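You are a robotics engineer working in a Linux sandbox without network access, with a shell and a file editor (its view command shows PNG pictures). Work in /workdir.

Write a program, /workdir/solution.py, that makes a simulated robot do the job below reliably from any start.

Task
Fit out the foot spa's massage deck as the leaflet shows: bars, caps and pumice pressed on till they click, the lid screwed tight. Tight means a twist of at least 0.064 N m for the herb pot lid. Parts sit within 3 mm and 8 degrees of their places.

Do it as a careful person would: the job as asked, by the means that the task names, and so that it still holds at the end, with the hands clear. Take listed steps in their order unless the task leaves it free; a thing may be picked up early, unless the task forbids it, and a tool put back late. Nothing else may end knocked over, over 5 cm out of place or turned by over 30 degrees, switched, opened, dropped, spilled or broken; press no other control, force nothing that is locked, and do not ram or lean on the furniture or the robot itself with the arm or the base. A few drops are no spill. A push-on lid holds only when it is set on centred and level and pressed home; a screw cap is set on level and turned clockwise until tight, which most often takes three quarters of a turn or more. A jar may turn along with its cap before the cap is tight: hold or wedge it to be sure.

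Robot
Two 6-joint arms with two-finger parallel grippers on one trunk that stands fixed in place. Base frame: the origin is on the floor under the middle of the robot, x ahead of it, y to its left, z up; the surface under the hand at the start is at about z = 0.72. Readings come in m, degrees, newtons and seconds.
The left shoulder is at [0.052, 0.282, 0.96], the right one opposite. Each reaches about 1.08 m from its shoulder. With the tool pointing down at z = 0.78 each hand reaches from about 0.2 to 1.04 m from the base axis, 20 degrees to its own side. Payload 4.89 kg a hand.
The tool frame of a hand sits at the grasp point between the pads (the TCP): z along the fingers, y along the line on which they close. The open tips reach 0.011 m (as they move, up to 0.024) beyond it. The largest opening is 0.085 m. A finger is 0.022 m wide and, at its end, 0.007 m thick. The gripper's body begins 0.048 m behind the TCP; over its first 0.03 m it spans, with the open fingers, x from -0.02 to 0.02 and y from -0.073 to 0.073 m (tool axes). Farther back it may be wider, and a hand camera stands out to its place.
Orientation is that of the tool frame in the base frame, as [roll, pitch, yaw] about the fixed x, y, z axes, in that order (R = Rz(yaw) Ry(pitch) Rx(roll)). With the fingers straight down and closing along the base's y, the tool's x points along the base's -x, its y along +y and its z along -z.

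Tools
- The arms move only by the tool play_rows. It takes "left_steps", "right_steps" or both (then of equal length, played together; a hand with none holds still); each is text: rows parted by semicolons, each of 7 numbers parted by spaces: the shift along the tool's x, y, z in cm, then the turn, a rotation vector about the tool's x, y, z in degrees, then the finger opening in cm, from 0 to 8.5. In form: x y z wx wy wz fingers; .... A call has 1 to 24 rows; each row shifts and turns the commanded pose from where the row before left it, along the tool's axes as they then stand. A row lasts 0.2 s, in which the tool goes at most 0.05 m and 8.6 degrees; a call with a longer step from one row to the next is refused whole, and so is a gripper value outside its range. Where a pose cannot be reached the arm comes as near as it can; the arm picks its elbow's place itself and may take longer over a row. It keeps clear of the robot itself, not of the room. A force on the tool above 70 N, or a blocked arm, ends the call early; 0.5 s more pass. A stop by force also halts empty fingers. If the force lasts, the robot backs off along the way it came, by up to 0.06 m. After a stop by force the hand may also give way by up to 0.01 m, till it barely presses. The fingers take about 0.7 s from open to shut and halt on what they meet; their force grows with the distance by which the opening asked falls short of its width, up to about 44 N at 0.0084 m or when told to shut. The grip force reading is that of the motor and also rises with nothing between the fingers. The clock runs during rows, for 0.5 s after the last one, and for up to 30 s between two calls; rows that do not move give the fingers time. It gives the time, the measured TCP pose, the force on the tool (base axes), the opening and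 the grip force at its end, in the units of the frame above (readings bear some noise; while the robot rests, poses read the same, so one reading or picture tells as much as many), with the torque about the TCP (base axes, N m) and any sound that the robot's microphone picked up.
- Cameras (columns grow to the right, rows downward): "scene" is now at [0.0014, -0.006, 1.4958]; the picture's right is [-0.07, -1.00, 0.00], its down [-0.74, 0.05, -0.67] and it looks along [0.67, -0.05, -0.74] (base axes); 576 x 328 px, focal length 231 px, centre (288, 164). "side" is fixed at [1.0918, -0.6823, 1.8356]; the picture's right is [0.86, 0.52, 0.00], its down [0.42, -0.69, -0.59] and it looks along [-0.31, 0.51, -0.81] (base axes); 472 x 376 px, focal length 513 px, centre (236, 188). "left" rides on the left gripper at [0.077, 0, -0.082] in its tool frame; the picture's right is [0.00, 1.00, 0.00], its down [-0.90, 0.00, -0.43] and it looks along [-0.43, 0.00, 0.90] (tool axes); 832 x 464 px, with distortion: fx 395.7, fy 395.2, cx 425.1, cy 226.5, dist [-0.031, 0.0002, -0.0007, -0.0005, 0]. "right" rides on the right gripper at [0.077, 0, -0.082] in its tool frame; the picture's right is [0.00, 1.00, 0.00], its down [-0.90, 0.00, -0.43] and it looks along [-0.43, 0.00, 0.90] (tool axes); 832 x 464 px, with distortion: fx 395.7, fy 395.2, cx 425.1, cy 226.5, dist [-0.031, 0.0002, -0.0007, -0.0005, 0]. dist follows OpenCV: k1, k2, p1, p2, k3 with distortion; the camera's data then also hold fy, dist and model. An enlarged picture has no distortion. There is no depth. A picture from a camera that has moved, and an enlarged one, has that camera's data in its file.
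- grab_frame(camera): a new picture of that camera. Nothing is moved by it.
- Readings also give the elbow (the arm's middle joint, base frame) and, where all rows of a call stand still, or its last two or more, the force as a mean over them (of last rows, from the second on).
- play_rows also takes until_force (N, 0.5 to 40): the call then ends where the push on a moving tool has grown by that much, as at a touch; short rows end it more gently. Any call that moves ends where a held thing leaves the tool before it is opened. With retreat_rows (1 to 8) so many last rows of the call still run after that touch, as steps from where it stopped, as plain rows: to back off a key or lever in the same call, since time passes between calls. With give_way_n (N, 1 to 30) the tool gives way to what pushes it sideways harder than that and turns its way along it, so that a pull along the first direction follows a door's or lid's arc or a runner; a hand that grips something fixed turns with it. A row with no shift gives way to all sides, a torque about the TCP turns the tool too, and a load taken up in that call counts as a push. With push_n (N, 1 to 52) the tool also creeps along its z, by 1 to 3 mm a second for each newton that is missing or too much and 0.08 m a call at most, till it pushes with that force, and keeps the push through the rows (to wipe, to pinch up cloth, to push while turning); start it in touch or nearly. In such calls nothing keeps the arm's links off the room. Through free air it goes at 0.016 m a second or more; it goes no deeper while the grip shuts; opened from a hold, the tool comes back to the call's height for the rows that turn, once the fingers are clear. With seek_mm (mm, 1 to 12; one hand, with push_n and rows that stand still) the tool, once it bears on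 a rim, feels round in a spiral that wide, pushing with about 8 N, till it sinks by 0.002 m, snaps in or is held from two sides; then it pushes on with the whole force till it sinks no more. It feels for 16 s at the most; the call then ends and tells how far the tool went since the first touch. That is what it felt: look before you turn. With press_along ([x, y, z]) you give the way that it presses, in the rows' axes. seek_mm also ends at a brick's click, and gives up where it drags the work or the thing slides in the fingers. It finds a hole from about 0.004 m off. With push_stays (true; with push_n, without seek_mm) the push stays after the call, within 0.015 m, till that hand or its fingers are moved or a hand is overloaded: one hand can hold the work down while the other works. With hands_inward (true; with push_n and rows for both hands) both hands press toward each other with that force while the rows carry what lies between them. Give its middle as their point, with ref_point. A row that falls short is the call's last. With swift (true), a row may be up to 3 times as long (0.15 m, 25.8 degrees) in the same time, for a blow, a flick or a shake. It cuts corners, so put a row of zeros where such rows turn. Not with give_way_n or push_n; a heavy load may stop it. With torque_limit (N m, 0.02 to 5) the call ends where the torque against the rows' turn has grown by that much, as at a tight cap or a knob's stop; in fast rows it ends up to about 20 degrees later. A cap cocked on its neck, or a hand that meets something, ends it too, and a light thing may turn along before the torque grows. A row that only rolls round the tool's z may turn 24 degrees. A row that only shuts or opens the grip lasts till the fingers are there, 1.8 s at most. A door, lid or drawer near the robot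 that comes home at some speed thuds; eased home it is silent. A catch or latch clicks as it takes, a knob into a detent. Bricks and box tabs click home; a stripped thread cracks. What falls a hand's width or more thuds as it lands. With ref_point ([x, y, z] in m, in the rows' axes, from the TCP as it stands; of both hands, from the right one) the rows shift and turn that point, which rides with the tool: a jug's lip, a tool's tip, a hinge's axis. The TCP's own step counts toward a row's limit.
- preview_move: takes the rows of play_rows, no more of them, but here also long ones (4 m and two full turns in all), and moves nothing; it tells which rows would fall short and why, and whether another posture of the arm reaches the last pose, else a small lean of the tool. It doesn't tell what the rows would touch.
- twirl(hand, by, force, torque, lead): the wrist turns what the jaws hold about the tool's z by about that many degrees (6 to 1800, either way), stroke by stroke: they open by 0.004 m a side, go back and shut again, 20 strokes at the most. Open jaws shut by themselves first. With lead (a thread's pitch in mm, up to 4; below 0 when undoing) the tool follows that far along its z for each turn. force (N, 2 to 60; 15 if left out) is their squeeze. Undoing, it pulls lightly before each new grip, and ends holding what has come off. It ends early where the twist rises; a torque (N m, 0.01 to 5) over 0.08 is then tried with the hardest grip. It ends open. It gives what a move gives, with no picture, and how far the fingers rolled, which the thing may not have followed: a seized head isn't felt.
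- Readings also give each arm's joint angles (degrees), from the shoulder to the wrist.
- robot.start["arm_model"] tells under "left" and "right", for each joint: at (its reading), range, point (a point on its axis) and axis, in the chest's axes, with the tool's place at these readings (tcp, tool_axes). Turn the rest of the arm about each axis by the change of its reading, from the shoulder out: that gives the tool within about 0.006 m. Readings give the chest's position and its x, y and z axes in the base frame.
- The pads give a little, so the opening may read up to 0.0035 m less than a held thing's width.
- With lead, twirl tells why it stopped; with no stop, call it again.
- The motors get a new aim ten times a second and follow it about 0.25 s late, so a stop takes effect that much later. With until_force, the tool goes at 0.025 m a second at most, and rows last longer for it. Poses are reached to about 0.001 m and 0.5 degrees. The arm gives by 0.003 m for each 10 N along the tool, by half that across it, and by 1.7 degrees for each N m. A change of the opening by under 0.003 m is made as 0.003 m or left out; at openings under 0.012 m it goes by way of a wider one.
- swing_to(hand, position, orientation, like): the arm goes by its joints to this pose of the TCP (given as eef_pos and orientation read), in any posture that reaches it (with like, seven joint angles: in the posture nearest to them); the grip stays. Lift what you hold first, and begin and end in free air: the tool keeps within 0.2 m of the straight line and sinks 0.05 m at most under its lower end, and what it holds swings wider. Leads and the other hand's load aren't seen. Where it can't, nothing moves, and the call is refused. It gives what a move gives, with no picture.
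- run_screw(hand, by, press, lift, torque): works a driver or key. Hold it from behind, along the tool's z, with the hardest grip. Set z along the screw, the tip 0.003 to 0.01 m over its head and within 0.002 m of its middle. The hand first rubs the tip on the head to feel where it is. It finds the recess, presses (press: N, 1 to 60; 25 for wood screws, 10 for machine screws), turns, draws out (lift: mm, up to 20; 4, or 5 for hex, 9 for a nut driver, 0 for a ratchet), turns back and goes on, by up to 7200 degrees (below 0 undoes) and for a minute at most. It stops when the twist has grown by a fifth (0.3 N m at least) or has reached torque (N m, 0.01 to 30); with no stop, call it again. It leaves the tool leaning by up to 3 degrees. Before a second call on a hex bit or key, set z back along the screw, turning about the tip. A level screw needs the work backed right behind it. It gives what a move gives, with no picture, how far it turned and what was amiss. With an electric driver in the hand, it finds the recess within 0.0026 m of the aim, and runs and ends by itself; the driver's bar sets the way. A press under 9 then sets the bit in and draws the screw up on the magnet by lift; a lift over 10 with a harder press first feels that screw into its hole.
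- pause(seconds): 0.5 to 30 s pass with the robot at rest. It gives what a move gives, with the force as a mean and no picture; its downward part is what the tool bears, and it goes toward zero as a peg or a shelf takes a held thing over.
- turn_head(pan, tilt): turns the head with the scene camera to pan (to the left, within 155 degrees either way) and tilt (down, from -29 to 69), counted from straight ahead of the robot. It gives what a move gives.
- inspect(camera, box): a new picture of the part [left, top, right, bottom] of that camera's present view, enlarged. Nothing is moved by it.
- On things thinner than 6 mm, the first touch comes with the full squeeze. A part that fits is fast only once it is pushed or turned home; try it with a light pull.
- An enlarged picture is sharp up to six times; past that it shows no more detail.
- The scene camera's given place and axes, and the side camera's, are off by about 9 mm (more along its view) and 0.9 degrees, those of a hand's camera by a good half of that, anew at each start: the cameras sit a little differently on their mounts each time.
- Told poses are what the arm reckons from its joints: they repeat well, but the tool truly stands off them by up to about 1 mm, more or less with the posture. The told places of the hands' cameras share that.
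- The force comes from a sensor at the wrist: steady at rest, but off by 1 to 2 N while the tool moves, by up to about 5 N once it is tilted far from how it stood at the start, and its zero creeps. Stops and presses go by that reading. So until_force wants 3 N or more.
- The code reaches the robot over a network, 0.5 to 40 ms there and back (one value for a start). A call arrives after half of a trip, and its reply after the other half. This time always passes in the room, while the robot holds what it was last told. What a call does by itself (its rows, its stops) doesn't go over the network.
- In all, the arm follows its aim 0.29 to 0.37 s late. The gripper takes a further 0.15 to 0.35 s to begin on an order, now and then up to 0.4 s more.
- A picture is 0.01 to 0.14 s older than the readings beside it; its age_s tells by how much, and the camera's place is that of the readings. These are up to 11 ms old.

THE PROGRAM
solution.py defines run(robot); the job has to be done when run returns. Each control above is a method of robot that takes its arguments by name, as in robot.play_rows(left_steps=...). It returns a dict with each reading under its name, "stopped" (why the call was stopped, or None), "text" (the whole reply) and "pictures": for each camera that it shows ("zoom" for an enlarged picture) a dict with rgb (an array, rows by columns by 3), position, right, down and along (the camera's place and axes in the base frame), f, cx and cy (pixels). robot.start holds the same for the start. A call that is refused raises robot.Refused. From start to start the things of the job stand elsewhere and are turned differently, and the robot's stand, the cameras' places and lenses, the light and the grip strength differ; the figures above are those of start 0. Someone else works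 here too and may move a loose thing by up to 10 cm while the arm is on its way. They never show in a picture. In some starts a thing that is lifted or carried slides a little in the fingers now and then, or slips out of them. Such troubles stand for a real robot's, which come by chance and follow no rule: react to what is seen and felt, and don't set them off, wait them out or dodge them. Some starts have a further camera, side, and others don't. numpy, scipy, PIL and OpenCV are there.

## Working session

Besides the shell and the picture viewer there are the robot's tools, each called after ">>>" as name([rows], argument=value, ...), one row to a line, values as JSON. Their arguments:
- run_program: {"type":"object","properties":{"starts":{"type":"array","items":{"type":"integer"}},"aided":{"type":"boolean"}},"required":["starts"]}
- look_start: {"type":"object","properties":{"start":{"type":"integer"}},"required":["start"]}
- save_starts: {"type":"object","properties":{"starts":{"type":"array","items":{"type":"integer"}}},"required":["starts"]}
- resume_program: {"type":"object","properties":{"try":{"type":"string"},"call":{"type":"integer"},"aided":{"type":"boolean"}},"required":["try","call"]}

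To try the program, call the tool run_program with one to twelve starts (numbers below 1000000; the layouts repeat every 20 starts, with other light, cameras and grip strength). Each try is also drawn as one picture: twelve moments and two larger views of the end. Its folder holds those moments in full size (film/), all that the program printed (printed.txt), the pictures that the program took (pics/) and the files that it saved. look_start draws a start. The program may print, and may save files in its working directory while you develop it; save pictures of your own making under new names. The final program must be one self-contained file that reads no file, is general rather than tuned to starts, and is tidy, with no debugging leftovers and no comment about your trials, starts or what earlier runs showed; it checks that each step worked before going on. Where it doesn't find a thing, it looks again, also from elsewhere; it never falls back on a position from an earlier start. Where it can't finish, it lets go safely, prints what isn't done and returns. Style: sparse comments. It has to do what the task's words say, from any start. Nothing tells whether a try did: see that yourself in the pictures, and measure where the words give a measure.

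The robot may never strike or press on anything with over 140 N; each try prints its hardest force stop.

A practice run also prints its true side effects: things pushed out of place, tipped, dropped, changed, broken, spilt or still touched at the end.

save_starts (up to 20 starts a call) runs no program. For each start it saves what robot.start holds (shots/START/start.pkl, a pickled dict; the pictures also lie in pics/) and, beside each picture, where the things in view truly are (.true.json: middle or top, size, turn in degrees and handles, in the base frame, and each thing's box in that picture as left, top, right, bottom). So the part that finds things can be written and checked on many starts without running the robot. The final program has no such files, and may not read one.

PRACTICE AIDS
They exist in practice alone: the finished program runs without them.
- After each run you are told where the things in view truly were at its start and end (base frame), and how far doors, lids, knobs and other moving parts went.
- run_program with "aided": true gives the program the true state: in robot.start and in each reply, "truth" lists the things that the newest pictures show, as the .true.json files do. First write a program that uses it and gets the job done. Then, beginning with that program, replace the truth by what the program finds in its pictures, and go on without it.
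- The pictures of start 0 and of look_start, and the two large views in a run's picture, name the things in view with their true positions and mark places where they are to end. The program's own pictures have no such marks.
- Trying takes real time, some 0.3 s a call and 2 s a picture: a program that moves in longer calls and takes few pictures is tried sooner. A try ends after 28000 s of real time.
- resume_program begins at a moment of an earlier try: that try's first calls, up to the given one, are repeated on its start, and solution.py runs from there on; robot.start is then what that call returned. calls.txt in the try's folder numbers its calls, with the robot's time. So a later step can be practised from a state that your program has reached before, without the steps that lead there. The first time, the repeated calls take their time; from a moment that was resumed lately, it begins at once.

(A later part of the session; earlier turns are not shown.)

```bash
cd /workdir && for s in 1 2 3 4 7 6; do echo "=== start $s"; grep -E "INJECT|SETBACK|examine|== |REVIEW" runs/015_start$s/log.txt | cut -c1-190 | awk '{k=$0; sub(/^\[[^]]*\]/,"",k); if (k==p) {n++} else {if (n) print "   (x" n+1 ")"; print; n=0}; p=k}' | tail -32; done
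```

```text
=== start 1
[ 347 c178 #53] == shift left ribbed roller -16.0 (808.5 94.5 742.8 | 0.0 0.0 166.6) (0.0 0.0 29.4 | 0.0 0.0 0.0) -> (754.9 185.4 729.0 | 0.0 0.0 0.0)
[ 356 c182 #54] SETBACK a finger met something at the ribbed roller
[ 364 c187 #56] == shift left ribbed roller -16.0 (809.0 94.5 742.8 | 0.0 0.0 166.5) (0.0 0.0 29.4 | 0.0 0.0 0.0) -> (754.9 185.4 729.0 | 0.0 0.0 0.0)
[ 374 c191 #57] SETBACK a finger met something at the ribbed roller
[ 381 c196 #59] == shift left ribbed roller -16.0 (809.0 94.4 742.8 | 0.0 0.0 166.6) (0.0 0.0 29.4 | 0.0 0.0 0.0) -> (754.9 185.4 729.0 | 0.0 0.0 0.0)
[ 391 c200 #60] SETBACK a finger met something at the ribbed roller
[ 397 c205 #62] == shift left ribbed roller -16.0 (809.0 94.5 742.8 | 0.0 0.0 166.5) (0.0 0.0 29.4 | 0.0 0.0 0.0) -> (754.9 185.4 729.0 | 0.0 0.0 0.0)
[ 407 c209 #63] SETBACK a finger met something at the ribbed roller
[ 413 c214 #65] == shift left ribbed roller -16.0 (808.8 94.4 742.8 | 0.0 0.0 166.7) (0.0 0.0 29.4 | 0.0 0.0 0.0) -> (754.9 185.4 729.0 | 0.0 0.0 0.0)
[ 423 c218 #66] SETBACK a finger met something at the ribbed roller
[ 429 c223 #68] == shift left ribbed roller -16.0 (808.9 94.4 742.8 | 0.0 0.0 166.7) (0.0 0.0 29.4 | 0.0 0.0 0.0) -> (754.9 185.4 729.0 | 0.0 0.0 0.0)
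[ 439 c227 #69] SETBACK a finger met something at the ribbed roller
[ 446 c232 #71] == shift left ribbed roller -16.0 (808.8 94.3 742.8 | 0.0 0.0 166.7) (0.0 0.0 29.4 | 0.0 0.0 0.0) -> (754.9 185.4 729.0 | 0.0 0.0 0.0)
[ 455 c236 #72] SETBACK a finger met something at the ribbed roller
[ 462 c241 #74] == shift left ribbed roller -16.0 (808.8 94.6 742.8 | 0.0 0.0 166.7) (0.0 0.0 29.4 | 0.0 0.0 0.0) -> (754.9 185.4 729.0 | 0.0 0.0 0.0)
[ 472 c245 #75] SETBACK a finger met something at the ribbed roller
[ 478 c250 #77] == shift left ribbed roller -16.0 (808.7 94.7 742.8 | 0.0 0.0 166.8) (0.0 0.0 29.4 | 0.0 0.0 0.0) -> (754.9 185.4 729.0 | 0.0 0.0 0.0)
[ 488 c254 #78] SETBACK a finger met something at the ribbed roller
[ 494 c259 #80] == shift left ribbed roller -16.0 (809.1 94.6 742.8 | 0.0 0.0 166.7) (0.0 0.0 29.4 | 0.0 0.0 0.0) -> (754.9 185.4 729.0 | 0.0 0.0 0.0)
[ 503 c263 #81] SETBACK a finger met something at the ribbed roller
[ 510 c268 #83] == shift left ribbed roller -16.0 (808.9 94.5 742.8 | 0.0 0.0 166.5) (0.0 0.0 29.4 | 0.0 0.0 0.0) -> (754.9 185.4 729.0 | 0.0 0.0 0.0)
[ 520 c272 #84] SETBACK a finger met something at the ribbed roller
[ 527 c277 #86] == shift left ribbed roller -16.0 (808.7 94.4 742.8 | 0.0 0.0 166.7) (0.0 0.0 29.4 | 0.0 0.0 0.0) -> (754.9 185.4 729.0 | 0.0 0.0 0.0)
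[ 537 c281 #87] SETBACK a finger met something at the ribbed roller
[ 543 c286 #89] == shift left ribbed roller -16.0 (808.7 94.4 742.8 | 0.0 0.0 166.6) (0.0 0.0 29.4 | 0.0 0.0 0.0) -> (754.9 185.4 729.0 | 0.0 0.0 0.0)
[ 552 c290 #90] SETBACK a finger met something at the ribbed roller
[ 559 c295 #92] == shift left ribbed roller -16.0 (808.8 94.5 742.8 | 0.0 0.0 166.7) (0.0 0.0 29.4 | 0.0 0.0 0.0) -> (754.9 185.4 729.0 | 0.0 0.0 0.0)
[ 568 c299 #93] SETBACK a finger met something at the ribbed roller
[ 576 c304 #95] == shift left ribbed roller -16.0 (809.0 94.2 742.8 | 0.0 0.0 166.6) (0.0 0.0 29.4 | 0.0 0.0 0.0) -> (754.9 185.4 729.0 | 0.0 0.0 0.0)
[ 585 c308 #96] SETBACK a finger met something at the ribbed roller
[ 592 c313 #98] == shift left ribbed roller -16.0 (808.7 94.5 742.8 | 0.0 0.0 166.6) (0.0 0.0 29.4 | 0.0 0.0 0.0) -> (754.9 185.4 729.0 | 0.0 0.0 0.0)
[ 601 c317 #99] SETBACK a finger met something at the ribbed roller
=== start 2
[ 206 c98 #32] == shift right studded roller -16.1 (689.9 18.8 728.6 | 0.0 0.0 1.4) (0.0 0.0 29.4 | 0.0 0.0 0.0) -> (705.5 104.5 728.3 | 0.0 0.0 0.1)
[ 217 c102 #33] SETBACK a finger met something at the studded roller
[ 225 c107 #35] == shift right studded roller -16.0 (823.4 -17.3 728.6 | 0.0 0.0 -0.8) (0.0 0.0 29.4 | 0.0 0.0 0.0) -> (705.5 104.5 728.3 | 0.0 0.0 0.1)
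[ 236 c111 #36] SETBACK a finger met something at the studded roller
[ 243 c116 #38] == shift right studded roller -15.8 (690.3 18.7 728.6 | 0.0 0.0 1.6) (0.0 0.0 29.4 | 0.0 0.0 0.0) -> (705.5 104.5 728.3 | 0.0 0.0 0.1)
[ 254 c120 #39] SETBACK a finger met something at the studded roller
[ 262 c125 #41] == shift right studded roller -15.8 (690.2 18.6 728.6 | 0.0 0.0 1.6) (0.0 0.0 29.4 | 0.0 0.0 0.0) -> (705.5 104.5 728.3 | 0.0 0.0 0.1)
[ 272 c129 #42] SETBACK a finger met something at the studded roller
[ 280 c134 #44] == shift right studded roller -16.1 (690.1 18.5 728.6 | 0.0 0.0 1.6) (0.0 0.0 29.4 | 0.0 0.0 0.0) -> (705.5 104.5 728.3 | 0.0 0.0 0.1)
[ 291 c138 #45] SETBACK a finger met something at the studded roller
[ 299 c143 #47] == shift right studded roller -15.9 (690.2 18.4 728.6 | 0.0 0.0 1.5) (0.0 0.0 29.4 | 0.0 0.0 0.0) -> (705.5 104.5 728.3 | 0.0 0.0 0.1)
[ 310 c147 #48] SETBACK a finger met something at the studded roller
[ 318 c152 #50] == shift right studded roller -15.9 (823.7 -16.1 728.6 | 0.0 0.0 -0.6) (0.0 0.0 29.4 | 0.0 0.0 0.0) -> (705.5 104.5 728.3 | 0.0 0.0 0.1)
[ 329 c156 #51] SETBACK a finger met something at the studded roller
[ 337 c161 #53] == shift right studded roller -16.2 (690.1 18.8 728.6 | 0.0 0.0 1.5) (0.0 0.0 29.4 | 0.0 0.0 0.0) -> (705.5 104.5 728.3 | 0.0 0.0 0.1)
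[ 348 c165 #54] SETBACK a finger met something at the studded roller
[ 356 c170 #56] == shift right studded roller -16.0 (690.2 18.8 728.6 | 0.0 0.0 1.3) (0.0 0.0 29.4 | 0.0 0.0 0.0) -> (705.5 104.5 728.3 | 0.0 0.0 0.1)
[ 366 c174 #57] SETBACK a finger met something at the studded roller
[ 375 c179 #59] == shift right studded roller -16.0 (690.4 19.4 728.6 | 0.0 0.0 1.7) (0.0 0.0 29.4 | 0.0 0.0 0.0) -> (705.5 104.5 728.3 | 0.0 0.0 0.1)
[ 386 c183 #60] SETBACK a finger met something at the studded roller
[ 394 c188 #62] == shift right studded roller -16.3 (823.7 -16.8 728.6 | 0.0 0.0 -1.6) (0.0 0.0 29.4 | 0.0 0.0 0.0) -> (705.5 104.5 728.3 | 0.0 0.0 0.1)
[ 404 c192 #63] SETBACK a finger met something at the studded roller
[ 412 c197 #65] == shift right studded roller -16.1 (690.2 18.7 728.6 | 0.0 0.0 1.4) (0.0 0.0 29.4 | 0.0 0.0 0.0) -> (705.5 104.5 728.3 | 0.0 0.0 0.1)
[ 422 c201 #66] SETBACK a finger met something at the studded roller
[ 430 c206 #68] == shift right studded roller -16.1 (690.1 18.7 728.6 | 0.0 0.0 1.5) (0.0 0.0 29.4 | 0.0 0.0 0.0) -> (705.5 104.5 728.3 | 0.0 0.0 0.1)
[ 441 c210 #69] SETBACK a finger met something at the studded roller
[ 449 c215 #71] == shift right studded roller -15.8 (690.2 18.7 728.5 | 0.0 0.0 1.6) (0.0 0.0 29.4 | 0.0 0.0 0.0) -> (705.5 104.5 728.3 | 0.0 0.0 0.1)
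[ 460 c219 #72] SETBACK a finger met something at the studded roller
[ 468 c224 #74] == shift right studded roller -16.0 (690.2 18.9 728.5 | 0.0 0.0 1.6) (0.0 0.0 29.4 | 0.0 0.0 0.0) -> (705.5 104.5 728.3 | 0.0 0.0 0.1)
[ 478 c228 #75] SETBACK a finger met something at the studded roller
[ 487 c233 #77] == shift right studded roller -16.0 (690.3 18.8 728.5 | 0.0 0.0 1.7) (0.0 0.0 29.4 | 0.0 0.0 0.0) -> (705.5 104.5 728.3 | 0.0 0.0 0.1)
[ 498 c237 #78] SETBACK a finger met something at the studded roller
=== start 3
[ 933 c491 #139] examine disc cap (573.1 17.1 751.4 | 0.0 0.0 0.0) (573.6 18.3 755.4 | 0.0 0.0 0.0) m0.75 s0.83 r0.09 (572.6 17.1 751.6 | 1.1 87.1 178.6) tilt 87
[ 933 c491 #139] SETBACK there is no room to take the disc cap
[ 956 c502 #144] examine disc cap (572.6 17.1 751.6 | 0.0 0.0 0.0) (574.2 18.2 755.1 | 0.0 0.0 0.0) m0.74 s0.75 r0.35 (573.5 17.0 753.1 | -28.2 -9.8 2.4) tilt 30
[ 956 c502 #144] SETBACK there is no room to take the disc cap
[ 981 c513 #149] examine disc cap (573.5 17.0 753.1 | 0.0 0.0 0.0) (574.3 18.6 754.2 | 0.0 0.0 0.0) m0.78 s0.83 r0.07 (572.7 17.0 751.4 | -0.2 87.6 177.4) tilt 88
[ 981 c513 #149] SETBACK there is no room to take the disc cap
[1004 c524 #154] examine disc cap (572.7 17.0 751.4 | 0.0 0.0 0.0) (573.6 18.7 755.4 | 0.0 0.0 0.0) m0.72 s0.73 r0.35 (573.6 17.1 752.7 | -23.6 -9.9 2.3) tilt 25
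[1004 c524 #154] SETBACK there is no room to take the disc cap
[1028 c535 #159] examine disc cap (573.6 17.1 752.7 | 0.0 0.0 0.0) (574.1 18.6 753.8 | 0.0 0.0 0.0) m0.73 s0.76 r0.37 (573.5 17.0 753.1 | -29.1 -11.6 3.6) tilt 31
[1028 c535 #159] SETBACK there is no room to take the disc cap
[1053 c546 #164] examine disc cap (573.5 17.0 753.1 | 0.0 0.0 0.0) (574.1 18.1 755.0 | 0.0 0.0 0.0) m0.77 s0.82 r0.07 (572.5 17.0 751.6 | 0.4 87.3 178.9) tilt 87
[1053 c546 #164] SETBACK there is no room to take the disc cap
[1077 c557 #169] examine disc cap (572.5 17.0 751.6 | 0.0 0.0 0.0) (573.8 18.6 754.3 | 0.0 0.0 0.0) m0.76 s0.79 r0.30 (575.2 17.3 752.7 | -11.2 71.7 -5.2) tilt 72
[1077 c557 #169] SETBACK there is no room to take the disc cap
[1100 c568 #174] examine disc cap (575.2 17.3 752.7 | 0.0 0.0 0.0) (573.6 18.7 755.8 | 0.0 0.0 0.0) m0.69 s0.77 r0.40 (573.9 16.9 753.0 | 1.0 32.7 135.0) tilt 33
[1100 c568 #174] SETBACK there is no room to take the disc cap
[1125 c579 #179] examine disc cap (573.9 16.9 753.0 | 0.0 0.0 0.0) (574.0 18.7 753.6 | 0.0 0.0 0.0) m0.74 s0.79 r0.28 (573.1 17.0 752.0 | 165.6 74.6 -32.5) tilt 105
[1125 c579 #179] SETBACK there is no room to take the disc cap
[1148 c590 #184] examine disc cap (573.1 17.0 752.0 | 0.0 0.0 0.0) (573.5 18.7 755.1 | 0.0 0.0 0.0) m0.77 s0.83 r0.08 (572.5 17.2 751.6 | -0.4 86.6 177.6) tilt 87
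[1148 c590 #184] SETBACK there is no room to take the disc cap
[1170 c601 #189] examine disc cap (572.5 17.2 751.6 | 0.0 0.0 0.0) (574.0 18.2 754.8 | 0.0 0.0 0.0) m0.73 s0.83 r0.11 (572.7 17.2 751.3 | 58.6 82.8 -123.5) tilt 86
[1170 c601 #189] SETBACK there is no room to take the disc cap
[1194 c612 #194] examine disc cap (572.7 17.2 751.3 | 0.0 0.0 0.0) (572.9 19.7 754.2 | 0.0 0.0 0.0) m0.76 s0.77 r0.34 (573.7 17.1 752.6 | 4.0 34.9 135.0) tilt 35
[1194 c612 #194] SETBACK there is no room to take the disc cap
[1219 c623 #199] examine disc cap (573.7 17.1 752.6 | 0.0 0.0 0.0) (574.3 18.8 755.4 | 0.0 0.0 0.0) m0.76 s0.82 r0.06 (572.4 17.1 751.7 | 0.4 87.1 178.2) tilt 87
[1219 c623 #199] SETBACK there is no room to take the disc cap
[1242 c634 #204] examine disc cap (572.4 17.1 751.7 | 0.0 0.0 0.0) (574.3 18.4 754.4 | 0.0 0.0 0.0) m0.79 s0.73 r0.41 (573.9 17.0 752.8 | -27.4 -12.6 4.5) tilt 30
[1242 c634 #204] SETBACK there is no room to take the disc cap
[1267 c645 #209] examine disc cap (573.9 17.0 752.8 | 0.0 0.0 0.0) (574.4 18.7 753.7 | 0.0 0.0 0.0) m0.76 s0.81 r0.09 (572.5 16.9 751.8 | 0.7 87.3 178.5) tilt 87
[1267 c645 #209] SETBACK there is no room to take the disc cap
[1290 c656 #214] examine disc cap (572.5 16.9 751.8 | 0.0 0.0 0.0) (573.6 17.8 755.8 | 0.0 0.0 0.0) m0.75 s0.81 r0.19 (573.3 17.2 751.1 | -179.9 86.0 -0.0) tilt 94
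[1290 c656 #214] SETBACK there is no room to take the disc cap
=== start 4
[ 443 c219 #67] SETBACK there is no room to take the keeper bar
[ 466 c230 #72] examine keeper bar (504.2 -94.9 736.8 | 0.0 0.0 0.0) (499.9 -95.8 745.2 | 0.0 0.0 90.0) m0.73 s0.90 r0.23 (494.1 -90.9 758.8 | 40.8 -2.4 91.8) tilt 41
[ 466 c230 #72] == right left keeper bar (494.1 -90.9 774.5 | 0.0 0.0 -87.0) w 21.7 wanted -3 -> (474.6 -90.0 755.0 | 0.0 -3.4 -89.7) 20.3
[ 480 c234 #72] SETBACK the grip on the keeper bar failed
[ 504 c245 #77] examine keeper bar (494.1 -90.9 758.8 | 0.0 0.0 0.0) (500.5 -99.8 743.2 | 0.0 0.0 90.0) m0.58 s0.86 r0.17 (502.7 -95.1 743.1 | -49.4 -11.9 94.7) tilt 50
[ 504 c245 #77] == right left keeper bar (499.9 -60.0 766.2 | 0.0 0.0 -84.0) w 21.2 wanted -10 -> (475.2 -52.1 756.6 | 0.0 -10.4 -89.7) 20.0
[ 518 c249 #77] SETBACK the grip on the keeper bar failed
[ 542 c260 #82] examine keeper bar (502.7 -95.1 743.1 | 0.0 0.0 0.0) (500.3 -94.8 743.6 | 0.0 0.0 90.0) m0.59 s0.87 r0.17 (503.5 -91.7 741.8 | -49.8 -9.2 93.4) tilt 50
[ 542 c260 #82] == right left keeper bar (501.4 -56.2 769.2 | 0.0 0.0 -87.0) w 19.0 wanted -10 -> (474.2 -51.3 760.1 | 0.0 -9.7 -89.7) 20.0
[ 557 c264 #82] SETBACK the grip on the keeper bar failed
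[ 579 c275 #87] examine keeper bar (503.5 -91.7 741.8 | 0.0 0.0 0.0) (500.4 -95.6 744.0 | 0.0 0.0 90.0) m0.60 s0.88 r0.13 (504.2 -94.5 739.3 | -48.5 -7.9 93.1) tilt 49
[ 579 c275 #87] == right left keeper bar (502.2 -58.9 766.0 | 0.0 0.0 -87.0) w 18.3 wanted -8 -> (474.4 -51.9 760.0 | 0.0 -8.0 -89.7) 20.0
[ 594 c279 #87] SETBACK the grip on the keeper bar failed
[ 618 c290 #92] examine keeper bar (504.2 -94.5 739.3 | 0.0 0.0 0.0) (501.1 -96.3 742.5 | 0.0 0.0 90.0) m0.57 s0.83 r0.18 (503.2 -94.8 743.6 | -49.5 -10.8 93.6) tilt 50
[ 618 c290 #92] == right left keeper bar (501.0 -59.5 766.0 | 0.0 0.0 -87.0) w 19.5 wanted -11 -> (474.0 -51.8 754.3 | 0.0 -11.5 -89.7) 20.0
[ 633 c294 #92] SETBACK the grip on the keeper bar failed
[ 656 c305 #97] examine keeper bar (503.2 -94.8 743.6 | 0.0 0.0 0.0) (501.2 -96.5 740.8 | 0.0 0.0 90.0) m0.44 s0.67 r0.04 (501.5 -96.2 750.3 | 26.8 14.4 81.3) tilt 30
[ 656 c305 #97] SETBACK the keeper bar is not where it was
[ 690 c320 #103] examine keeper bar (809.7 -134.4 736.1 | 0.0 0.0 0.0) (816.8 -138.2 748.5 | 0.0 0.0 84.0) m0.91 s1.00 r0.11 (829.7 -148.4 716.4 | 74.4 -0.0 82.8) tilt 74
[ 690 c320 #103] SETBACK there is no room to take the keeper bar
[ 713 c331 #108] examine keeper bar (829.7 -148.4 716.4 | 0.0 0.0 0.0) (838.6 -125.9 696.3 | 0.0 0.0 84.0) m0.83 s1.00 r0.07 (834.3 -133.1 715.6 | 56.8 0.0 82.8) tilt 57
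[ 713 c331 #108] SETBACK there is no room to take the keeper bar
[ 736 c342 #113] examine keeper bar (834.3 -133.1 715.6 | 0.0 0.0 0.0) (828.6 -123.8 721.1 | 0.0 0.0 84.0) m0.85 s1.00 r0.03 (831.7 -134.8 715.9 | 72.9 0.1 82.7) tilt 73
[ 736 c342 #113] SETBACK there is no room to take the keeper bar
[ 758 c353 #118] examine keeper bar (831.7 -134.8 715.9 | 0.0 0.0 0.0) (837.8 -132.8 696.8 | 0.0 0.0 84.0) m0.84 s1.00 r0.05 (834.2 -134.3 715.6 | 57.0 0.1 82.7) tilt 57
[ 758 c353 #118] SETBACK there is no room to take the keeper bar
[ 781 c364 #123] examine keeper bar (834.2 -134.3 715.6 | 0.0 0.0 0.0) (834.8 -140.5 703.4 | 0.0 0.0 84.0) m0.86 s1.00 r0.03 (830.1 -145.4 715.8 | 74.4 0.1 82.7) tilt 74
[ 781 c364 #123] SETBACK there is no room to take the keeper bar
[ 804 c375 #128] examine keeper bar (830.1 -145.4 715.8 | 0.0 0.0 0.0) (837.2 -139.0 697.6 | 0.0 0.0 84.0) m0.83 s1.00 r0.05 (833.6 -139.9 715.7 | 56.5 0.1 82.7) tilt 56
[ 804 c375 #128] SETBACK there is no room to take the keeper bar
[ 826 c386 #133] examine keeper bar (833.6 -139.9 715.7 | 0.0 0.0 0.0) (822.7 -161.5 735.7 | 0.0 0.0 84.0) m0.85 s1.00 r0.10 (829.0 -155.3 715.9 | 72.3 -0.1 82.9) tilt 72
[ 826 c386 #133] SETBACK there is no room to take the keeper bar
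=== start 7
[ 357 c188 #51] == right keeper bar (452.1 -114.9 728.4 | 0.0 0.0 90.8) -> (0.0 0.0 38.6 | 0.0 0.0 90.0) 0
[ 376 c197 #53] INJECT keeper bar (-193.4 -91.0 83.6 | -0.3 -0.1 -89.3)
[ 376 c197 #53] SETBACK injected
[ 400 c210 #58] examine keeper bar (451.1 -115.1 733.4 | 0.0 0.0 0.0) (451.7 -116.8 737.0 | 0.0 0.0 90.0) m0.96 s1.00 r0.10 (450.6 -115.0 733.5 | 1.2 0.3 90.6) tilt 1
[ 400 c210 #58] == right keeper bar (450.6 -115.0 728.4 | 0.0 0.0 90.6) -> (0.0 0.0 38.6 | 0.0 0.0 90.0) 0
[ 420 c220 #60] INJECT keeper bar (-0.2 23.8 85.8 | 0.1 -0.0 -89.9)
[ 420 c220 #60] SETBACK injected
[ 444 c233 #65] SETBACK the keeper bar is not where it was
   (x3)
[ 505 c263 #78] == left keeper bar (527.4 145.8 729.1 | 0.0 0.0 92.3) -> (0.0 0.0 38.6 | 0.0 0.0 90.0) 0
[ 563 c292 #85] SETBACK the keeper bar is not where it was
[ 601 c310 #93] examine keeper bar (825.6 -164.8 735.8 | 0.0 0.0 0.0) (874.4 -130.6 666.5 | 0.0 0.0 84.0) m0.49 s0.94 r0.12 (863.9 -128.4 695.2 | 17.4 0.0 87.6) tilt 17
[ 601 c310 #93] SETBACK the keeper bar is not where it was
[ 623 c321 #98] examine keeper bar (801.0 -140.9 737.5 | 0.0 0.0 0.0) (886.9 -135.9 654.3 | 0.0 0.0 90.0) m0.91 s0.97 r0.08 (848.8 -155.3 716.7 | 64.9 -0.1 87.7) tilt 65
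[ 623 c321 #98] SETBACK there is no room to take the keeper bar
[ 644 c332 #103] examine keeper bar (848.8 -155.3 716.7 | 0.0 0.0 0.0) (892.9 -181.2 711.3 | 0.0 0.0 90.0) m0.48 s0.94 r0.07 (898.4 -193.1 683.2 | 33.4 27.9 63.5) tilt 42
[ 644 c332 #103] SETBACK the keeper bar is not where it was
   (x5)
[ 784 c399 #133] examine keeper bar (426.4 -312.1 745.9 | 0.0 0.0 0.0) (467.9 -367.6 719.2 | 0.0 0.0 150.0) m0.72 s0.98 r0.06 (485.9 -353.8 718.8 | -107.2 -0.7 -179.8) tilt 107
[ 784 c399 #133] == right right keeper bar (514.0 -353.7 734.5 | 0.0 -30.0 0.0) w 14.8 wanted 150 -> (474.8 -13.2 768.6 | -0.0 76.0 90.0) 15.6
[ 796 c402 #133] SETBACK the hand met something on its way down
[ 817 c413 #138] SETBACK the keeper bar is not where it was
   (x2)
[ 892 c448 #153] examine keeper bar (420.5 -315.8 741.7 | 0.0 0.0 0.0) (462.0 -377.7 693.0 | 0.0 0.0 174.0) m0.46 s1.00 r0.06 (467.1 -362.5 716.3 | -49.2 -0.0 180.0) tilt 49
[ 892 c448 #153] SETBACK the keeper bar is not where it was
   (x2)
[ 946 c479 #164] examine keeper bar (392.3 -123.0 738.8 | 0.0 0.0 0.0) (378.5 -171.9 753.3 | 0.0 0.0 90.0) m0.24 s1.00 r0.06 (394.0 -162.7 739.4 | -21.6 -44.4 102.0) tilt 48
[ 946 c479 #164] SETBACK the keeper bar is not where it was
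   (x2)
[ 994 c504 #174] examine keeper bar (169.9 -120.3 737.2 | 0.0 0.0 0.0) (186.7 -129.6 773.8 | 0.0 0.0 90.0) m0.62 s0.71 r0.06 (167.5 -129.4 792.7 | 23.1 -0.3 90.0) tilt 23
[ 994 c504 #174] == right left keeper bar (167.5 -129.4 809.9 | 0.0 0.0 90.0) w 18.7 wanted 0 -> (494.9 59.3 754.0 | -0.0 0.2 -90.0) 16.8
[1003 c509 #174] SETBACK the grip on the keeper bar failed
=== start 6
[ 632 c319 #78] == left disc cap (544.8 -175.8 729.1 | 0.0 0.0 -0.0) -> (46.0 108.0 27.1 | 0.0 0.0 0.0) 0
[ 669 c341 #82] == left disc cap (553.6 -255.2 729.1 | 0.0 0.0 -0.0) -> (-46.0 108.0 27.1 | 0.0 0.0 0.0) 0
[ 706 c363 #86] == right toe pad (695.4 -351.3 729.1 | 0.0 0.0 5.1) -> (66.0 -107.0 14.0 | 0.0 0.0 90.0) 0
[ 731 c376 #89] INJECT toe pad (10.6 -225.6 88.8 | 0.2 0.0 -11.3)
[ 731 c376 #89] SETBACK injected
[ 753 c389 #94] examine toe pad (697.0 -346.6 736.9 | 0.0 0.0 0.0) (696.3 -347.6 738.0 | 0.0 0.0 0.0) m1.00 s1.00 r0.06 (696.7 -346.3 737.2 | -0.7 0.2 1.3) tilt 1
[ 753 c389 #94] == right toe pad (696.7 -346.3 728.4 | 0.0 0.0 1.3) -> (66.0 -107.0 14.0 | 0.0 0.0 90.0) 0
[ 770 c398 #96] INJECT toe pad (50.1 -139.4 90.1 | -0.1 -0.3 -68.5)
[ 770 c398 #96] SETBACK injected
[ 794 c411 #101] examine toe pad (733.0 -270.8 748.0 | 0.0 0.0 0.0) (732.9 -269.6 754.4 | 0.0 0.0 120.0) m1.00 s0.89 r0.05 (732.9 -269.1 751.1 | 0.7 -0.3 127.0) tilt 1
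[ 794 c411 #101] == right toe pad (732.9 -269.1 742.6 | 0.0 0.0 127.0) -> (66.0 -107.0 14.0 | 0.0 0.0 90.0) 0
[ 828 c428 #105] == right toe pad (796.4 -367.0 728.4 | 0.0 0.0 122.8) -> (-66.0 -107.0 14.0 | 0.0 0.0 90.0) 0
[ 857 c444 #109] == right herb basket (523.2 -430.0 728.4 | 0.0 0.0 0.0) -> (0.0 -141.0 14.0 | 0.0 0.0 0.0) 0
[ 886 c460 #113] == right herb block (504.4 -366.7 728.4 | 0.0 0.0 -0.0) -> (0.0 -141.0 24.0 | 0.0 0.0 0.0) 0
[ 900 c469 #115] INJECT herb block (-80.1 -192.4 100.3 | 0.1 0.0 0.1)
[ 900 c469 #115] SETBACK injected
[ 922 c482 #120] examine herb block (517.0 -362.8 741.8 | 0.0 0.0 0.0) (516.2 -363.6 745.2 | 0.0 0.0 0.0) m1.00 s1.00 r0.10 (517.0 -362.5 742.4 | -81.1 88.1 -36.6) tilt 90
[ 922 c482 #120] == right right herb block (522.4 -357.1 755.6 | 0.0 -30.0 -135.0) w 28.1 wanted 60 -> (548.8 -372.6 748.2 | -0.0 59.7 -74.9) 22.1
[ 976 c504 #123] examine herb block (545.4 -359.8 740.5 | 0.0 0.0 0.0) (545.3 -358.2 744.2 | 0.0 0.0 0.0) m0.98 s1.00 r0.08 (545.5 -358.3 740.4 | 0.1 -0.3 45.0) tilt 0
[ 976 c504 #123] == right herb block (545.5 -358.3 728.4 | 0.0 0.0 45.0) -> (0.0 -141.0 24.0 | 0.0 0.0 0.0) 0
[1004 c520 #127] == right lid (609.7 -324.5 728.4 | 0.0 0.0 -0.0) -> (0.0 -141.0 22.0 | 0.0 0.0 0.0) 0
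[1018 c529 #129] INJECT lid (0.1 -140.7 96.7 | -0.1 0.0 0.2)
[1018 c529 #129] SETBACK injected
[1040 c542 #134] examine lid (641.6 -296.6 751.8 | 0.0 0.0 0.0) (639.1 -295.4 762.3 | 0.0 0.0 0.0) m0.98 s1.00 r0.14 (641.4 -296.1 752.8 | 18.8 2.0 -5.3) tilt 19
[1040 c542 #134] == right right lid (641.4 -296.1 764.4 | 0.0 0.0 90.0) w 56.1 wanted 19 -> (649.1 -339.7 755.4 | 0.0 18.9 0.1) 22.8
[1080 c557 #137] examine lid (645.3 -339.7 744.5 | 0.0 0.0 0.0) (646.7 -339.7 759.7 | 0.0 0.0 0.0) m1.00 s1.00 r0.18 (646.2 -340.1 744.9 | 0.1 -0.1 -0.0) tilt 0
[1080 c557 #137] == right lid (646.2 -340.1 728.4 | 0.0 0.0 -0.0) -> (0.0 -141.0 22.0 | 0.0 0.0 0.0) 0
[1169 c574 #141] == right pumice (669.3 -434.5 728.4 | 0.0 0.0 0.0) -> (0.0 -141.0 54.2 | 0.0 0.0 0.0) 0
[1184 c583 #143] INJECT pumice (-23.0 -334.4 97.7 | 0.1 0.1 0.5)
[1184 c583 #143] SETBACK injected
[1206 c596 #148] examine pumice (669.5 -434.5 739.4 | 0.0 0.0 0.0) (669.9 -430.6 734.4 | 0.0 0.0 0.0) m0.94 s1.00 r0.10 (669.6 -434.3 739.7 | 0.2 1.3 45.4) tilt 1
[1206 c596 #148] == right pumice (669.6 -434.3 728.4 | 0.0 0.0 45.4) -> (0.0 -141.0 54.2 | 0.0 0.0 0.0) 0
```

```bash
cd /workdir && python3 dev/show.py 015_start1 53 54 -s 1 -c 2 && cp pics/m1.png pics/a1.png; python3 dev/show.py 015_start2 32 33 35 36 -s 0.8 -c 2 && cp pics/m1.png pics/a2.png; python3 dev/show.py 015_start3 137 138 139 142 -s 0.8 -c 2 && cp pics/m1.png pics/a3.png; head -60 runs/015_start2/log.txt | cut -c1-200
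```

```text
[  20 c9 #3] right mount (-1.6 2.2 -1.0 | 0.1 0.4 -0.2) deck (745.0 -200.3 728.6 | -0.0 -0.0 0.2) 0.74
[  48 c18 #7] left mount (-0.5 3.6 0.7 | 0.5 -0.3 0.1) deck (745.3 -200.8 728.3 | -0.0 0.0 0.1) 0.73
[  48 c18 #7] == left ribbed roller (813.9 44.3 728.3 | 0.0 0.0 -0.2) -> (-40.0 46.0 18.2 | 0.0 0.0 0.0) 0
[  57 c20 #8] look (815.5 44.5 728.3 | 0.0 0.0 -0.0) 14.0 0 0.044000000000000004
[  63 c23 #9]   around m0.97 s1.00 r0.08 vs above (-0.4 0.2 -0.0 | 0.0 0.0 0.1) z error -0.9
[  65 c24 #9]   grip F[-0.1 -0.1  0.6] T[-0.03  0.01  0.  ] w25.5 g21 26.0
[  65 c24 #9]   load (-0.7 0.0 -30.2 | 0.0 0.0 0.0)
[  67 c26 #9] INJECT ribbed roller (24.6 162.0 87.5 | -0.2 -0.1 -0.1)
[  67 c26 #9] SETBACK injected
[  76 c33 #11]   survey m0.74 s0.92 r0.12 (745.2 -200.7 728.3 | -0.0 0.0 0.1)
[  90 c39 #14] examine ribbed roller (806.4 9.4 741.3 | 0.0 0.0 0.0) (807.6 10.6 742.1 | 0.0 0.0 0.0) m0.98 s0.91 r0.18 (807.0 9.6 741.2 | 2.5 0.1 1.3) tilt 3
[  90 c39 #14]    []
[  90 c39 #14] == left ribbed roller (814.0 102.5 728.3 | 0.0 0.0 0.1) -> (-40.0 46.0 18.2 | 0.0 0.0 0.0) 0
[  95 c41 #15] look (815.4 104.4 728.3 | 0.0 0.0 -0.0) 14.0 0 0.044000000000000004
[ 101 c44 #16]   around m0.91 s1.00 r0.09 vs above (-0.0 0.2 0.0 | 0.0 0.0 -0.0) z error -0.1
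[ 103 c45 #16]   grip F[ 0.3  0.2 -0.3] T[-0.03  0.06  0.02] w25.2 g18 26.0
[ 103 c45 #16]   load (-0.1 0.0 -30.7 | 0.0 0.0 0.0)
[ 109 c49 #17]   held [-3  0] 0.51 0.0  w25.2 g18
[ 109 c49 #17]   deck m0 (745.7 -200.5 728.3 | 0.0 0.0 0.1) at seat (0.5 0.2 0.0 | 0.0 0.0 0.0)
[ 116 c51 #17]   gap (0, 0) -0.5 (-0.3 -0.1 -0.5 | -0.1 0.1 0.0) F[-0.1  0.3  4.7] T[-0.02  0.23 -0.01] w25.2 g18
[ 121 c55 #18]   survey m0.69 s0.91 r0.11 (745.4 -200.9 728.3 | -0.0 0.0 0.1)
[ 121 c55 #18] == left studded roller (704.8 103.6 728.3 | 0.0 0.0 0.2) -> (-40.0 0.0 18.2 | 0.0 0.0 0.0) 0
[ 125 c57 #19] look (705.5 104.5 728.3 | 0.0 0.0 0.1) 14.0 0 0.044000000000000004
[ 131 c60 #20]   around m0.95 s1.00 r0.22 vs above (0.1 0.1 -0.0 | -0.0 0.0 -0.0) z error 0.2
[ 133 c61 #20]   grip F[0.1 0.1 0.8] T[0.   0.08 0.01] w25.5 g20 26.0
[ 133 c61 #20]   load (-0.4 0.0 -30.8 | 0.0 0.0 0.0)
[ 136 c63 #20]    ~ stopped in row 7 (left hand): the held thing left the tool; the commanded pose is now the measured one
[ 136 c63 #20] SETBACK the left arm was stopped on its way
[ 146 c70 #22]   survey m0.73 s0.91 r0.11 (745.2 -200.9 728.3 | -0.0 0.0 0.1)
[ 160 c76 #25] examine studded roller (691.1 17.7 741.3 | 0.0 0.0 0.0) (691.5 17.3 743.0 | 0.0 0.0 0.0) m0.96 s0.91 r0.23 (690.9 18.2 741.6 | -2.6 0.4 1.6) tilt 3
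[ 160 c76 #25]    []
[ 160 c76 #25] == shift right studded roller -15.9 (690.9 18.2 728.3 | 0.0 0.0 1.6) (0.0 0.0 29.4 | 0.0 0.0 0.0) -> (705.5 104.5 728.3 | 0.0 0.0 0.1)
[ 172 c80 #26]   survey m0.82 s0.95 r0.11 (744.9 -200.6 728.6 | -0.0 -0.0 0.2)
[ 176 c82 #27] look (691.1 18.5 728.6 | 0.0 0.0 1.7) -16.0 0 0.038000000000000006
[ 180 c84 #27]    ~ stopped in row 11 (right hand): touch
[ 180 c84 #27] SETBACK a finger met something at the studded roller
[ 188 c89 #29]   survey m0.82 s0.95 r0.10 (745.0 -200.5 728.6 | -0.0 -0.0 0.2)
[ 188 c89 #29] == shift right studded roller -16.0 (690.2 18.8 728.6 | 0.0 0.0 1.6) (0.0 0.0 29.4 | 0.0 0.0 0.0) -> (705.5 104.5 728.3 | 0.0 0.0 0.1)
[ 194 c91 #30] look (690.9 18.3 728.6 | 0.0 0.0 1.7) -16.1 0 0.038000000000000006
[ 198 c93 #30]    ~ stopped in row 11 (right hand): touch
[ 198 c93 #30] SETBACK a finger met something at the studded roller
[ 206 c98 #32]   survey m0.81 s0.95 r0.10 (744.7 -200.4 728.6 | -0.0 -0.0 0.2)
[ 206 c98 #32] == shift right studded roller -16.1 (689.9 18.8 728.6 | 0.0 0.0 1.4) (0.0 0.0 29.4 | 0.0 0.0 0.0) -> (705.5 104.5 728.3 | 0.0 0.0 0.1)
[ 212 c100 #33] look (691.0 18.4 728.6 | 0.0 0.0 1.6) -16.1 0 0.038000000000000006
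[ 217 c102 #33]    ~ stopped in row 11 (right hand): touch
[ 217 c102 #33] SETBACK a finger met something at the studded roller
[ 225 c107 #35]   survey m0.82 s0.95 r0.10 (744.9 -200.7 728.6 | -0.0 -0.0 0.2)
[ 225 c107 #35] == shift right studded roller -16.0 (823.4 -17.3 728.6 | 0.0 0.0 -0.8) (0.0 0.0 29.4 | 0.0 0.0 0.0) -> (705.5 104.5 728.3 | 0.0 0.0 0.1)
[ 231 c109 #36] look (824.5 -16.6 728.6 | 0.0 0.0 -0.0) -16.3 0 0.038000000000000006
[ 236 c111 #36]    ~ stopped in row 10 (right hand): touch
[ 236 c111 #36] SETBACK a finger met something at the studded roller
[ 243 c116 #38]   survey m0.84 s0.96 r0.13 (745.1 -200.4 728.6 | -0.0 -0.0 0.2)
[ 243 c116 #38] == shift right studded roller -15.8 (690.3 18.7 728.6 | 0.0 0.0 1.6) (0.0 0.0 29.4 | 0.0 0.0 0.0) -> (705.5 104.5 728.3 | 0.0 0.0 0.1)
[ 249 c118 #39] look (690.9 18.6 728.6 | 0.0 0.0 1.7) -16.1 0 0.038000000000000006
[ 254 c120 #39]    ~ stopped in row 11 (right hand): touch
[ 254 c120 #39] SETBACK a finger met something at the studded roller
[ 262 c125 #41]   survey m0.79 s0.95 r0.11 (744.9 -200.6 728.6 | -0.0 -0.0 0.2)
[ 262 c125 #41] == shift right studded roller -15.8 (690.2 18.6 728.6 | 0.0 0.0 1.6) (0.0 0.0 29.4 | 0.0 0.0 0.0) -> (705.5 104.5 728.3 | 0.0 0.0 0.1)
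[ 268 c127 #42] look (690.9 18.4 728.6 | 0.0 0.0 1.7) -16.1 0 0.038000000000000006
[ 272 c129 #42]    ~ stopped in row 10 (right hand): touch
```

View /workdir/pics/a1.png

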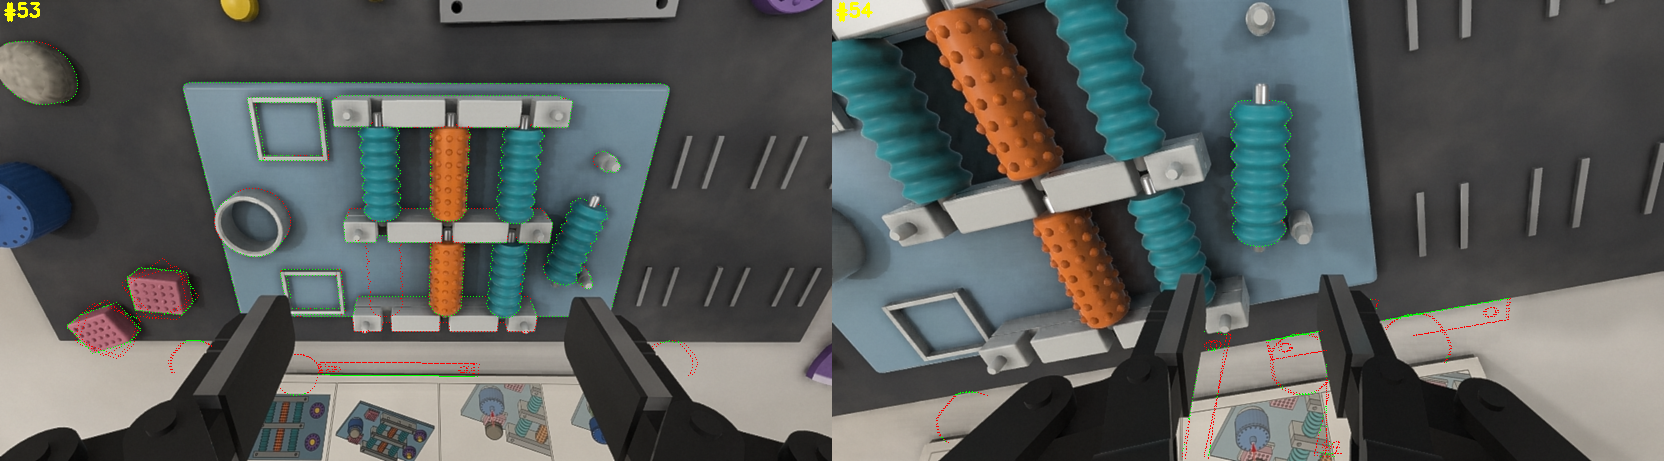

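View /workdir/pics/a2.png

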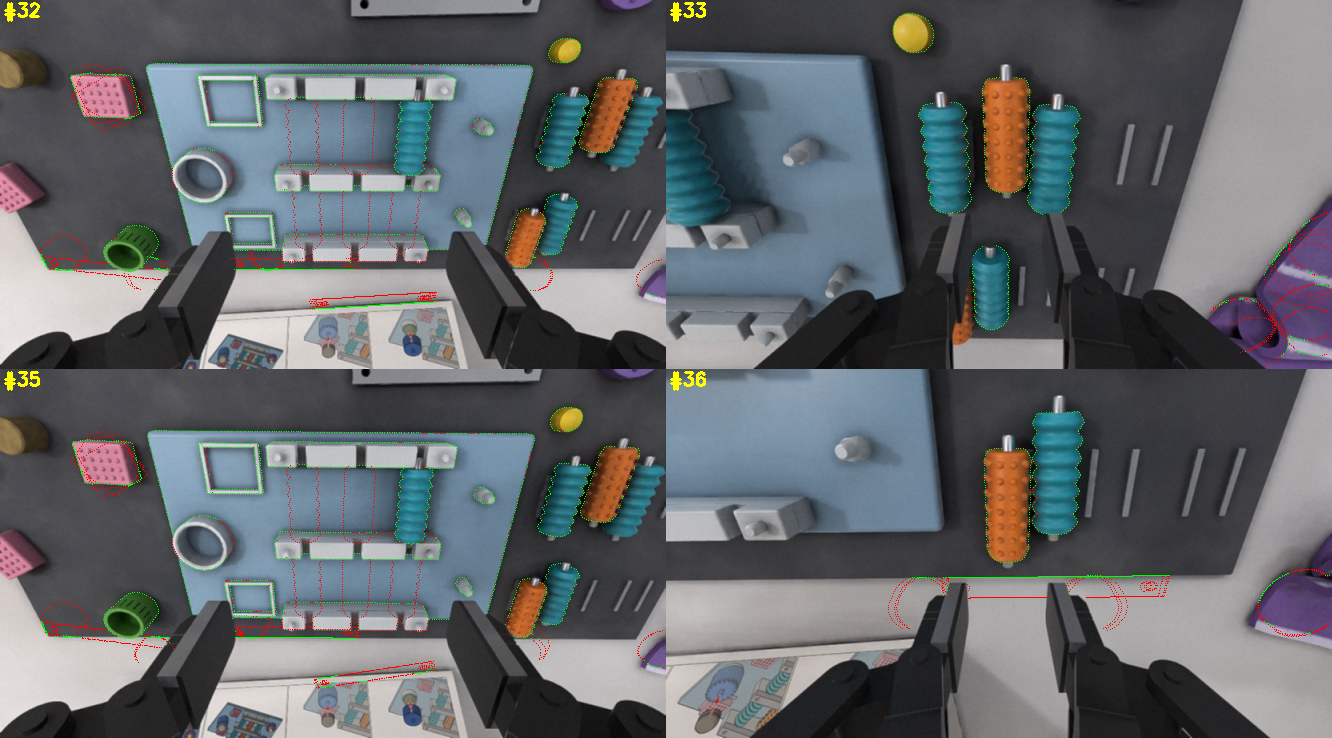

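View /workdir/pics/a3.png

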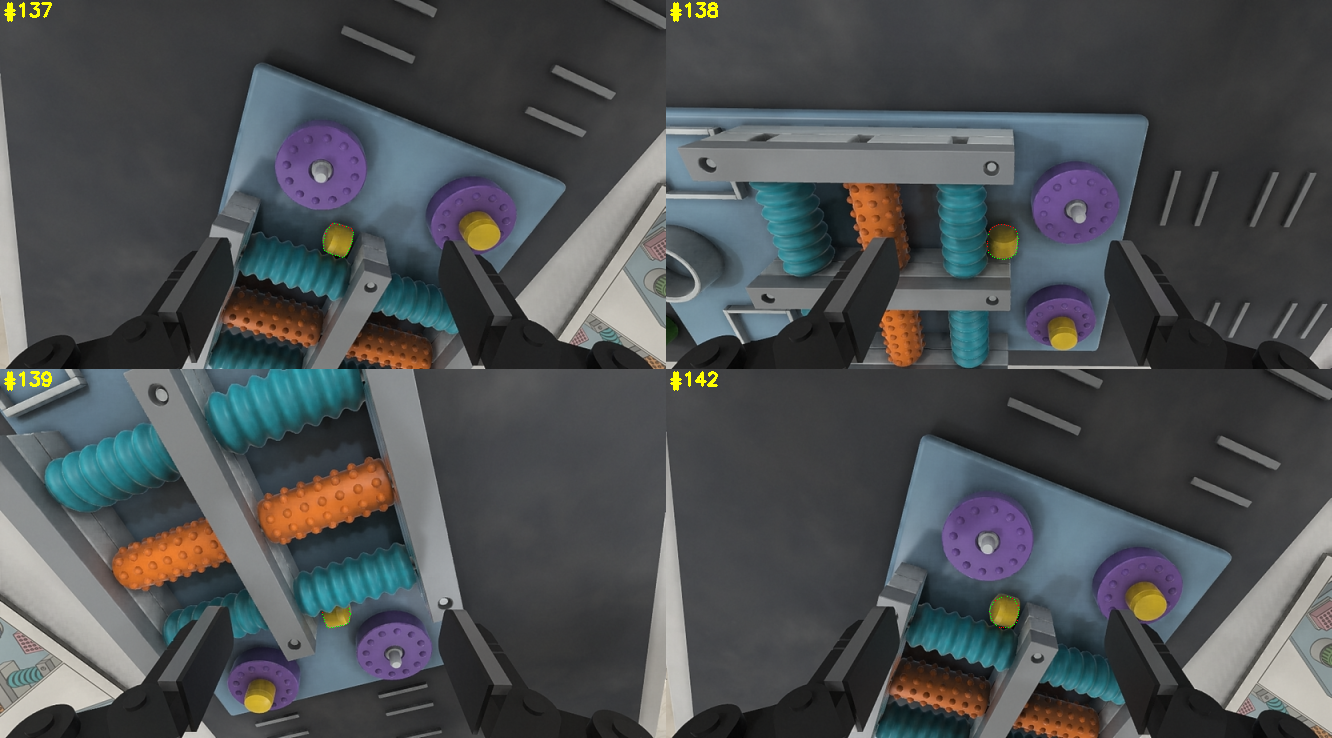

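```bash
cd /workdir && grep -E "INJECT|SETBACK|examine|== |REVIEW|left the tool" runs/015_start4/log.txt | cut -c1-190 | sed -n 1,30p; python3 dev/show.py 015_start7 61 62 63 64 65 77 -s 0.7 -c 3 && cp pics/m1.png pics/a1.png; python3 dev/show.py 015_start4 65 66 67 70 71 72 -s 0.7 -c 3 && cp pics/m1.png pics/a2.png
```

```text
[  46 c18 #7] == left studded roller (604.5 155.1 729.1 | 0.0 0.0 0.1) -> (40.0 0.0 18.2 | 0.0 0.0 0.0) 0
[  81 c34 #11] == left ribbed roller (714.1 154.8 729.1 | 0.0 0.0 0.1) -> (40.0 -46.0 18.2 | 0.0 0.0 0.0) 0
[ 111 c50 #15] == left ribbed roller (714.5 95.0 729.1 | 0.0 0.0 -0.0) -> (40.0 46.0 18.2 | 0.0 0.0 0.0) 0
[ 125 c58 #17] INJECT ribbed roller (70.0 245.5 86.4 | -0.3 -0.1 0.0)
[ 125 c58 #17] SETBACK injected
[ 149 c71 #22] examine ribbed roller (714.6 95.5 742.1 | 0.0 0.0 0.0) (715.2 95.6 742.7 | 0.0 0.0 0.0) m0.98 s1.00 r0.14 (714.6 95.3 742.3 | -0.0 0.3 0.0) tilt 0
[ 149 c71 #22] == left ribbed roller (714.6 95.3 729.1 | 0.0 0.0 0.0) -> (40.0 46.0 18.2 | 0.0 0.0 0.0) 0
[ 179 c87 #26] == left ribbed roller (604.5 94.3 729.1 | 0.0 0.0 -0.1) -> (-40.0 -46.0 18.2 | 0.0 0.0 0.0) 0
[ 207 c103 #30] == left studded roller (714.7 34.8 729.1 | 0.0 0.0 -0.0) -> (-40.0 0.0 18.2 | 0.0 0.0 0.0) 0
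[ 236 c119 #34] == left ribbed roller (604.5 35.0 729.1 | 0.0 0.0 -0.1) -> (-40.0 46.0 18.2 | 0.0 0.0 0.0) 0
[ 263 c135 #38] == left keeper bar (504.7 -85.3 729.1 | 0.0 0.0 91.3) -> (80.0 0.0 38.6 | 0.0 0.0 90.0) 0
[ 278 c143 #40] INJECT keeper bar (-47.9 61.9 81.7 | -0.0 0.2 -89.3)
[ 278 c143 #40] SETBACK injected
[ 303 c156 #45] examine keeper bar (520.7 -86.0 734.1 | 0.0 0.0 0.0) (520.0 -84.5 738.6 | 0.0 0.0 90.0) m0.98 s0.98 r0.06 (520.5 -86.1 733.5 | -1.0 0.1 92.0) tilt 1
[ 303 c156 #45] == left keeper bar (451.7 -84.5 729.1 | 0.0 0.0 90.8) -> (80.0 0.0 38.6 | 0.0 0.0 90.0) 0
[ 324 c166 #47] INJECT keeper bar (-38.0 52.0 84.5 | -0.3 -0.1 -89.7)
[ 324 c166 #47] SETBACK injected
[ 349 c179 #52] examine keeper bar (505.9 -95.7 744.5 | 0.0 0.0 0.0) (500.8 -95.8 742.2 | 0.0 0.0 90.0) m0.76 s0.90 r0.18 (494.1 -91.8 759.2 | 41.7 -2.5 91.7) tilt 42
[ 349 c179 #52] == right left keeper bar (494.1 -91.8 774.8 | 0.0 0.0 -87.0) w 21.7 wanted -4 -> (474.6 -89.9 755.1 | 0.0 -3.6 -89.7) 20.3
[ 364 c183 #52] SETBACK the grip on the keeper bar failed
[ 387 c194 #57] examine keeper bar (494.1 -91.8 759.2 | 0.0 0.0 0.0) (501.1 -100.4 743.3 | 0.0 0.0 90.0) m0.71 s0.85 r0.06 (505.2 -94.9 733.9 | -46.5 -1.3 91.9) tilt 47
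[ 387 c194 #57] SETBACK there is no room to take the keeper bar
[ 410 c205 #62] examine keeper bar (505.2 -94.9 733.9 | 0.0 0.0 0.0) (500.5 -95.3 744.0 | 0.0 0.0 90.0) m0.77 s0.91 r0.14 (494.6 -90.6 757.4 | 40.5 0.3 91.2) tilt 41
[ 410 c205 #62] == right left keeper bar (494.6 -90.6 773.1 | 0.0 0.0 90.0) w 21.8 wanted -1 -> (474.6 -90.5 755.1 | -0.0 -1.4 -89.7) 20.3
[ 419 c208 #62] SETBACK the grip on the keeper bar failed
[ 443 c219 #67] examine keeper bar (494.6 -90.6 757.4 | 0.0 0.0 0.0) (500.4 -100.4 743.9 | 0.0 0.0 90.0) m0.67 s0.86 r0.15 (504.2 -94.9 736.8 | -47.0 -4.5 92.6) tilt 47
[ 443 c219 #67] SETBACK there is no room to take the keeper bar
[ 466 c230 #72] examine keeper bar (504.2 -94.9 736.8 | 0.0 0.0 0.0) (499.9 -95.8 745.2 | 0.0 0.0 90.0) m0.73 s0.90 r0.23 (494.1 -90.9 758.8 | 40.8 -2.4 91.8) tilt 41
[ 466 c230 #72] == right left keeper bar (494.1 -90.9 774.5 | 0.0 0.0 -87.0) w 21.7 wanted -3 -> (474.6 -90.0 755.0 | 0.0 -3.4 -89.7) 20.3
[ 480 c234 #72] SETBACK the grip on the keeper bar failed
```

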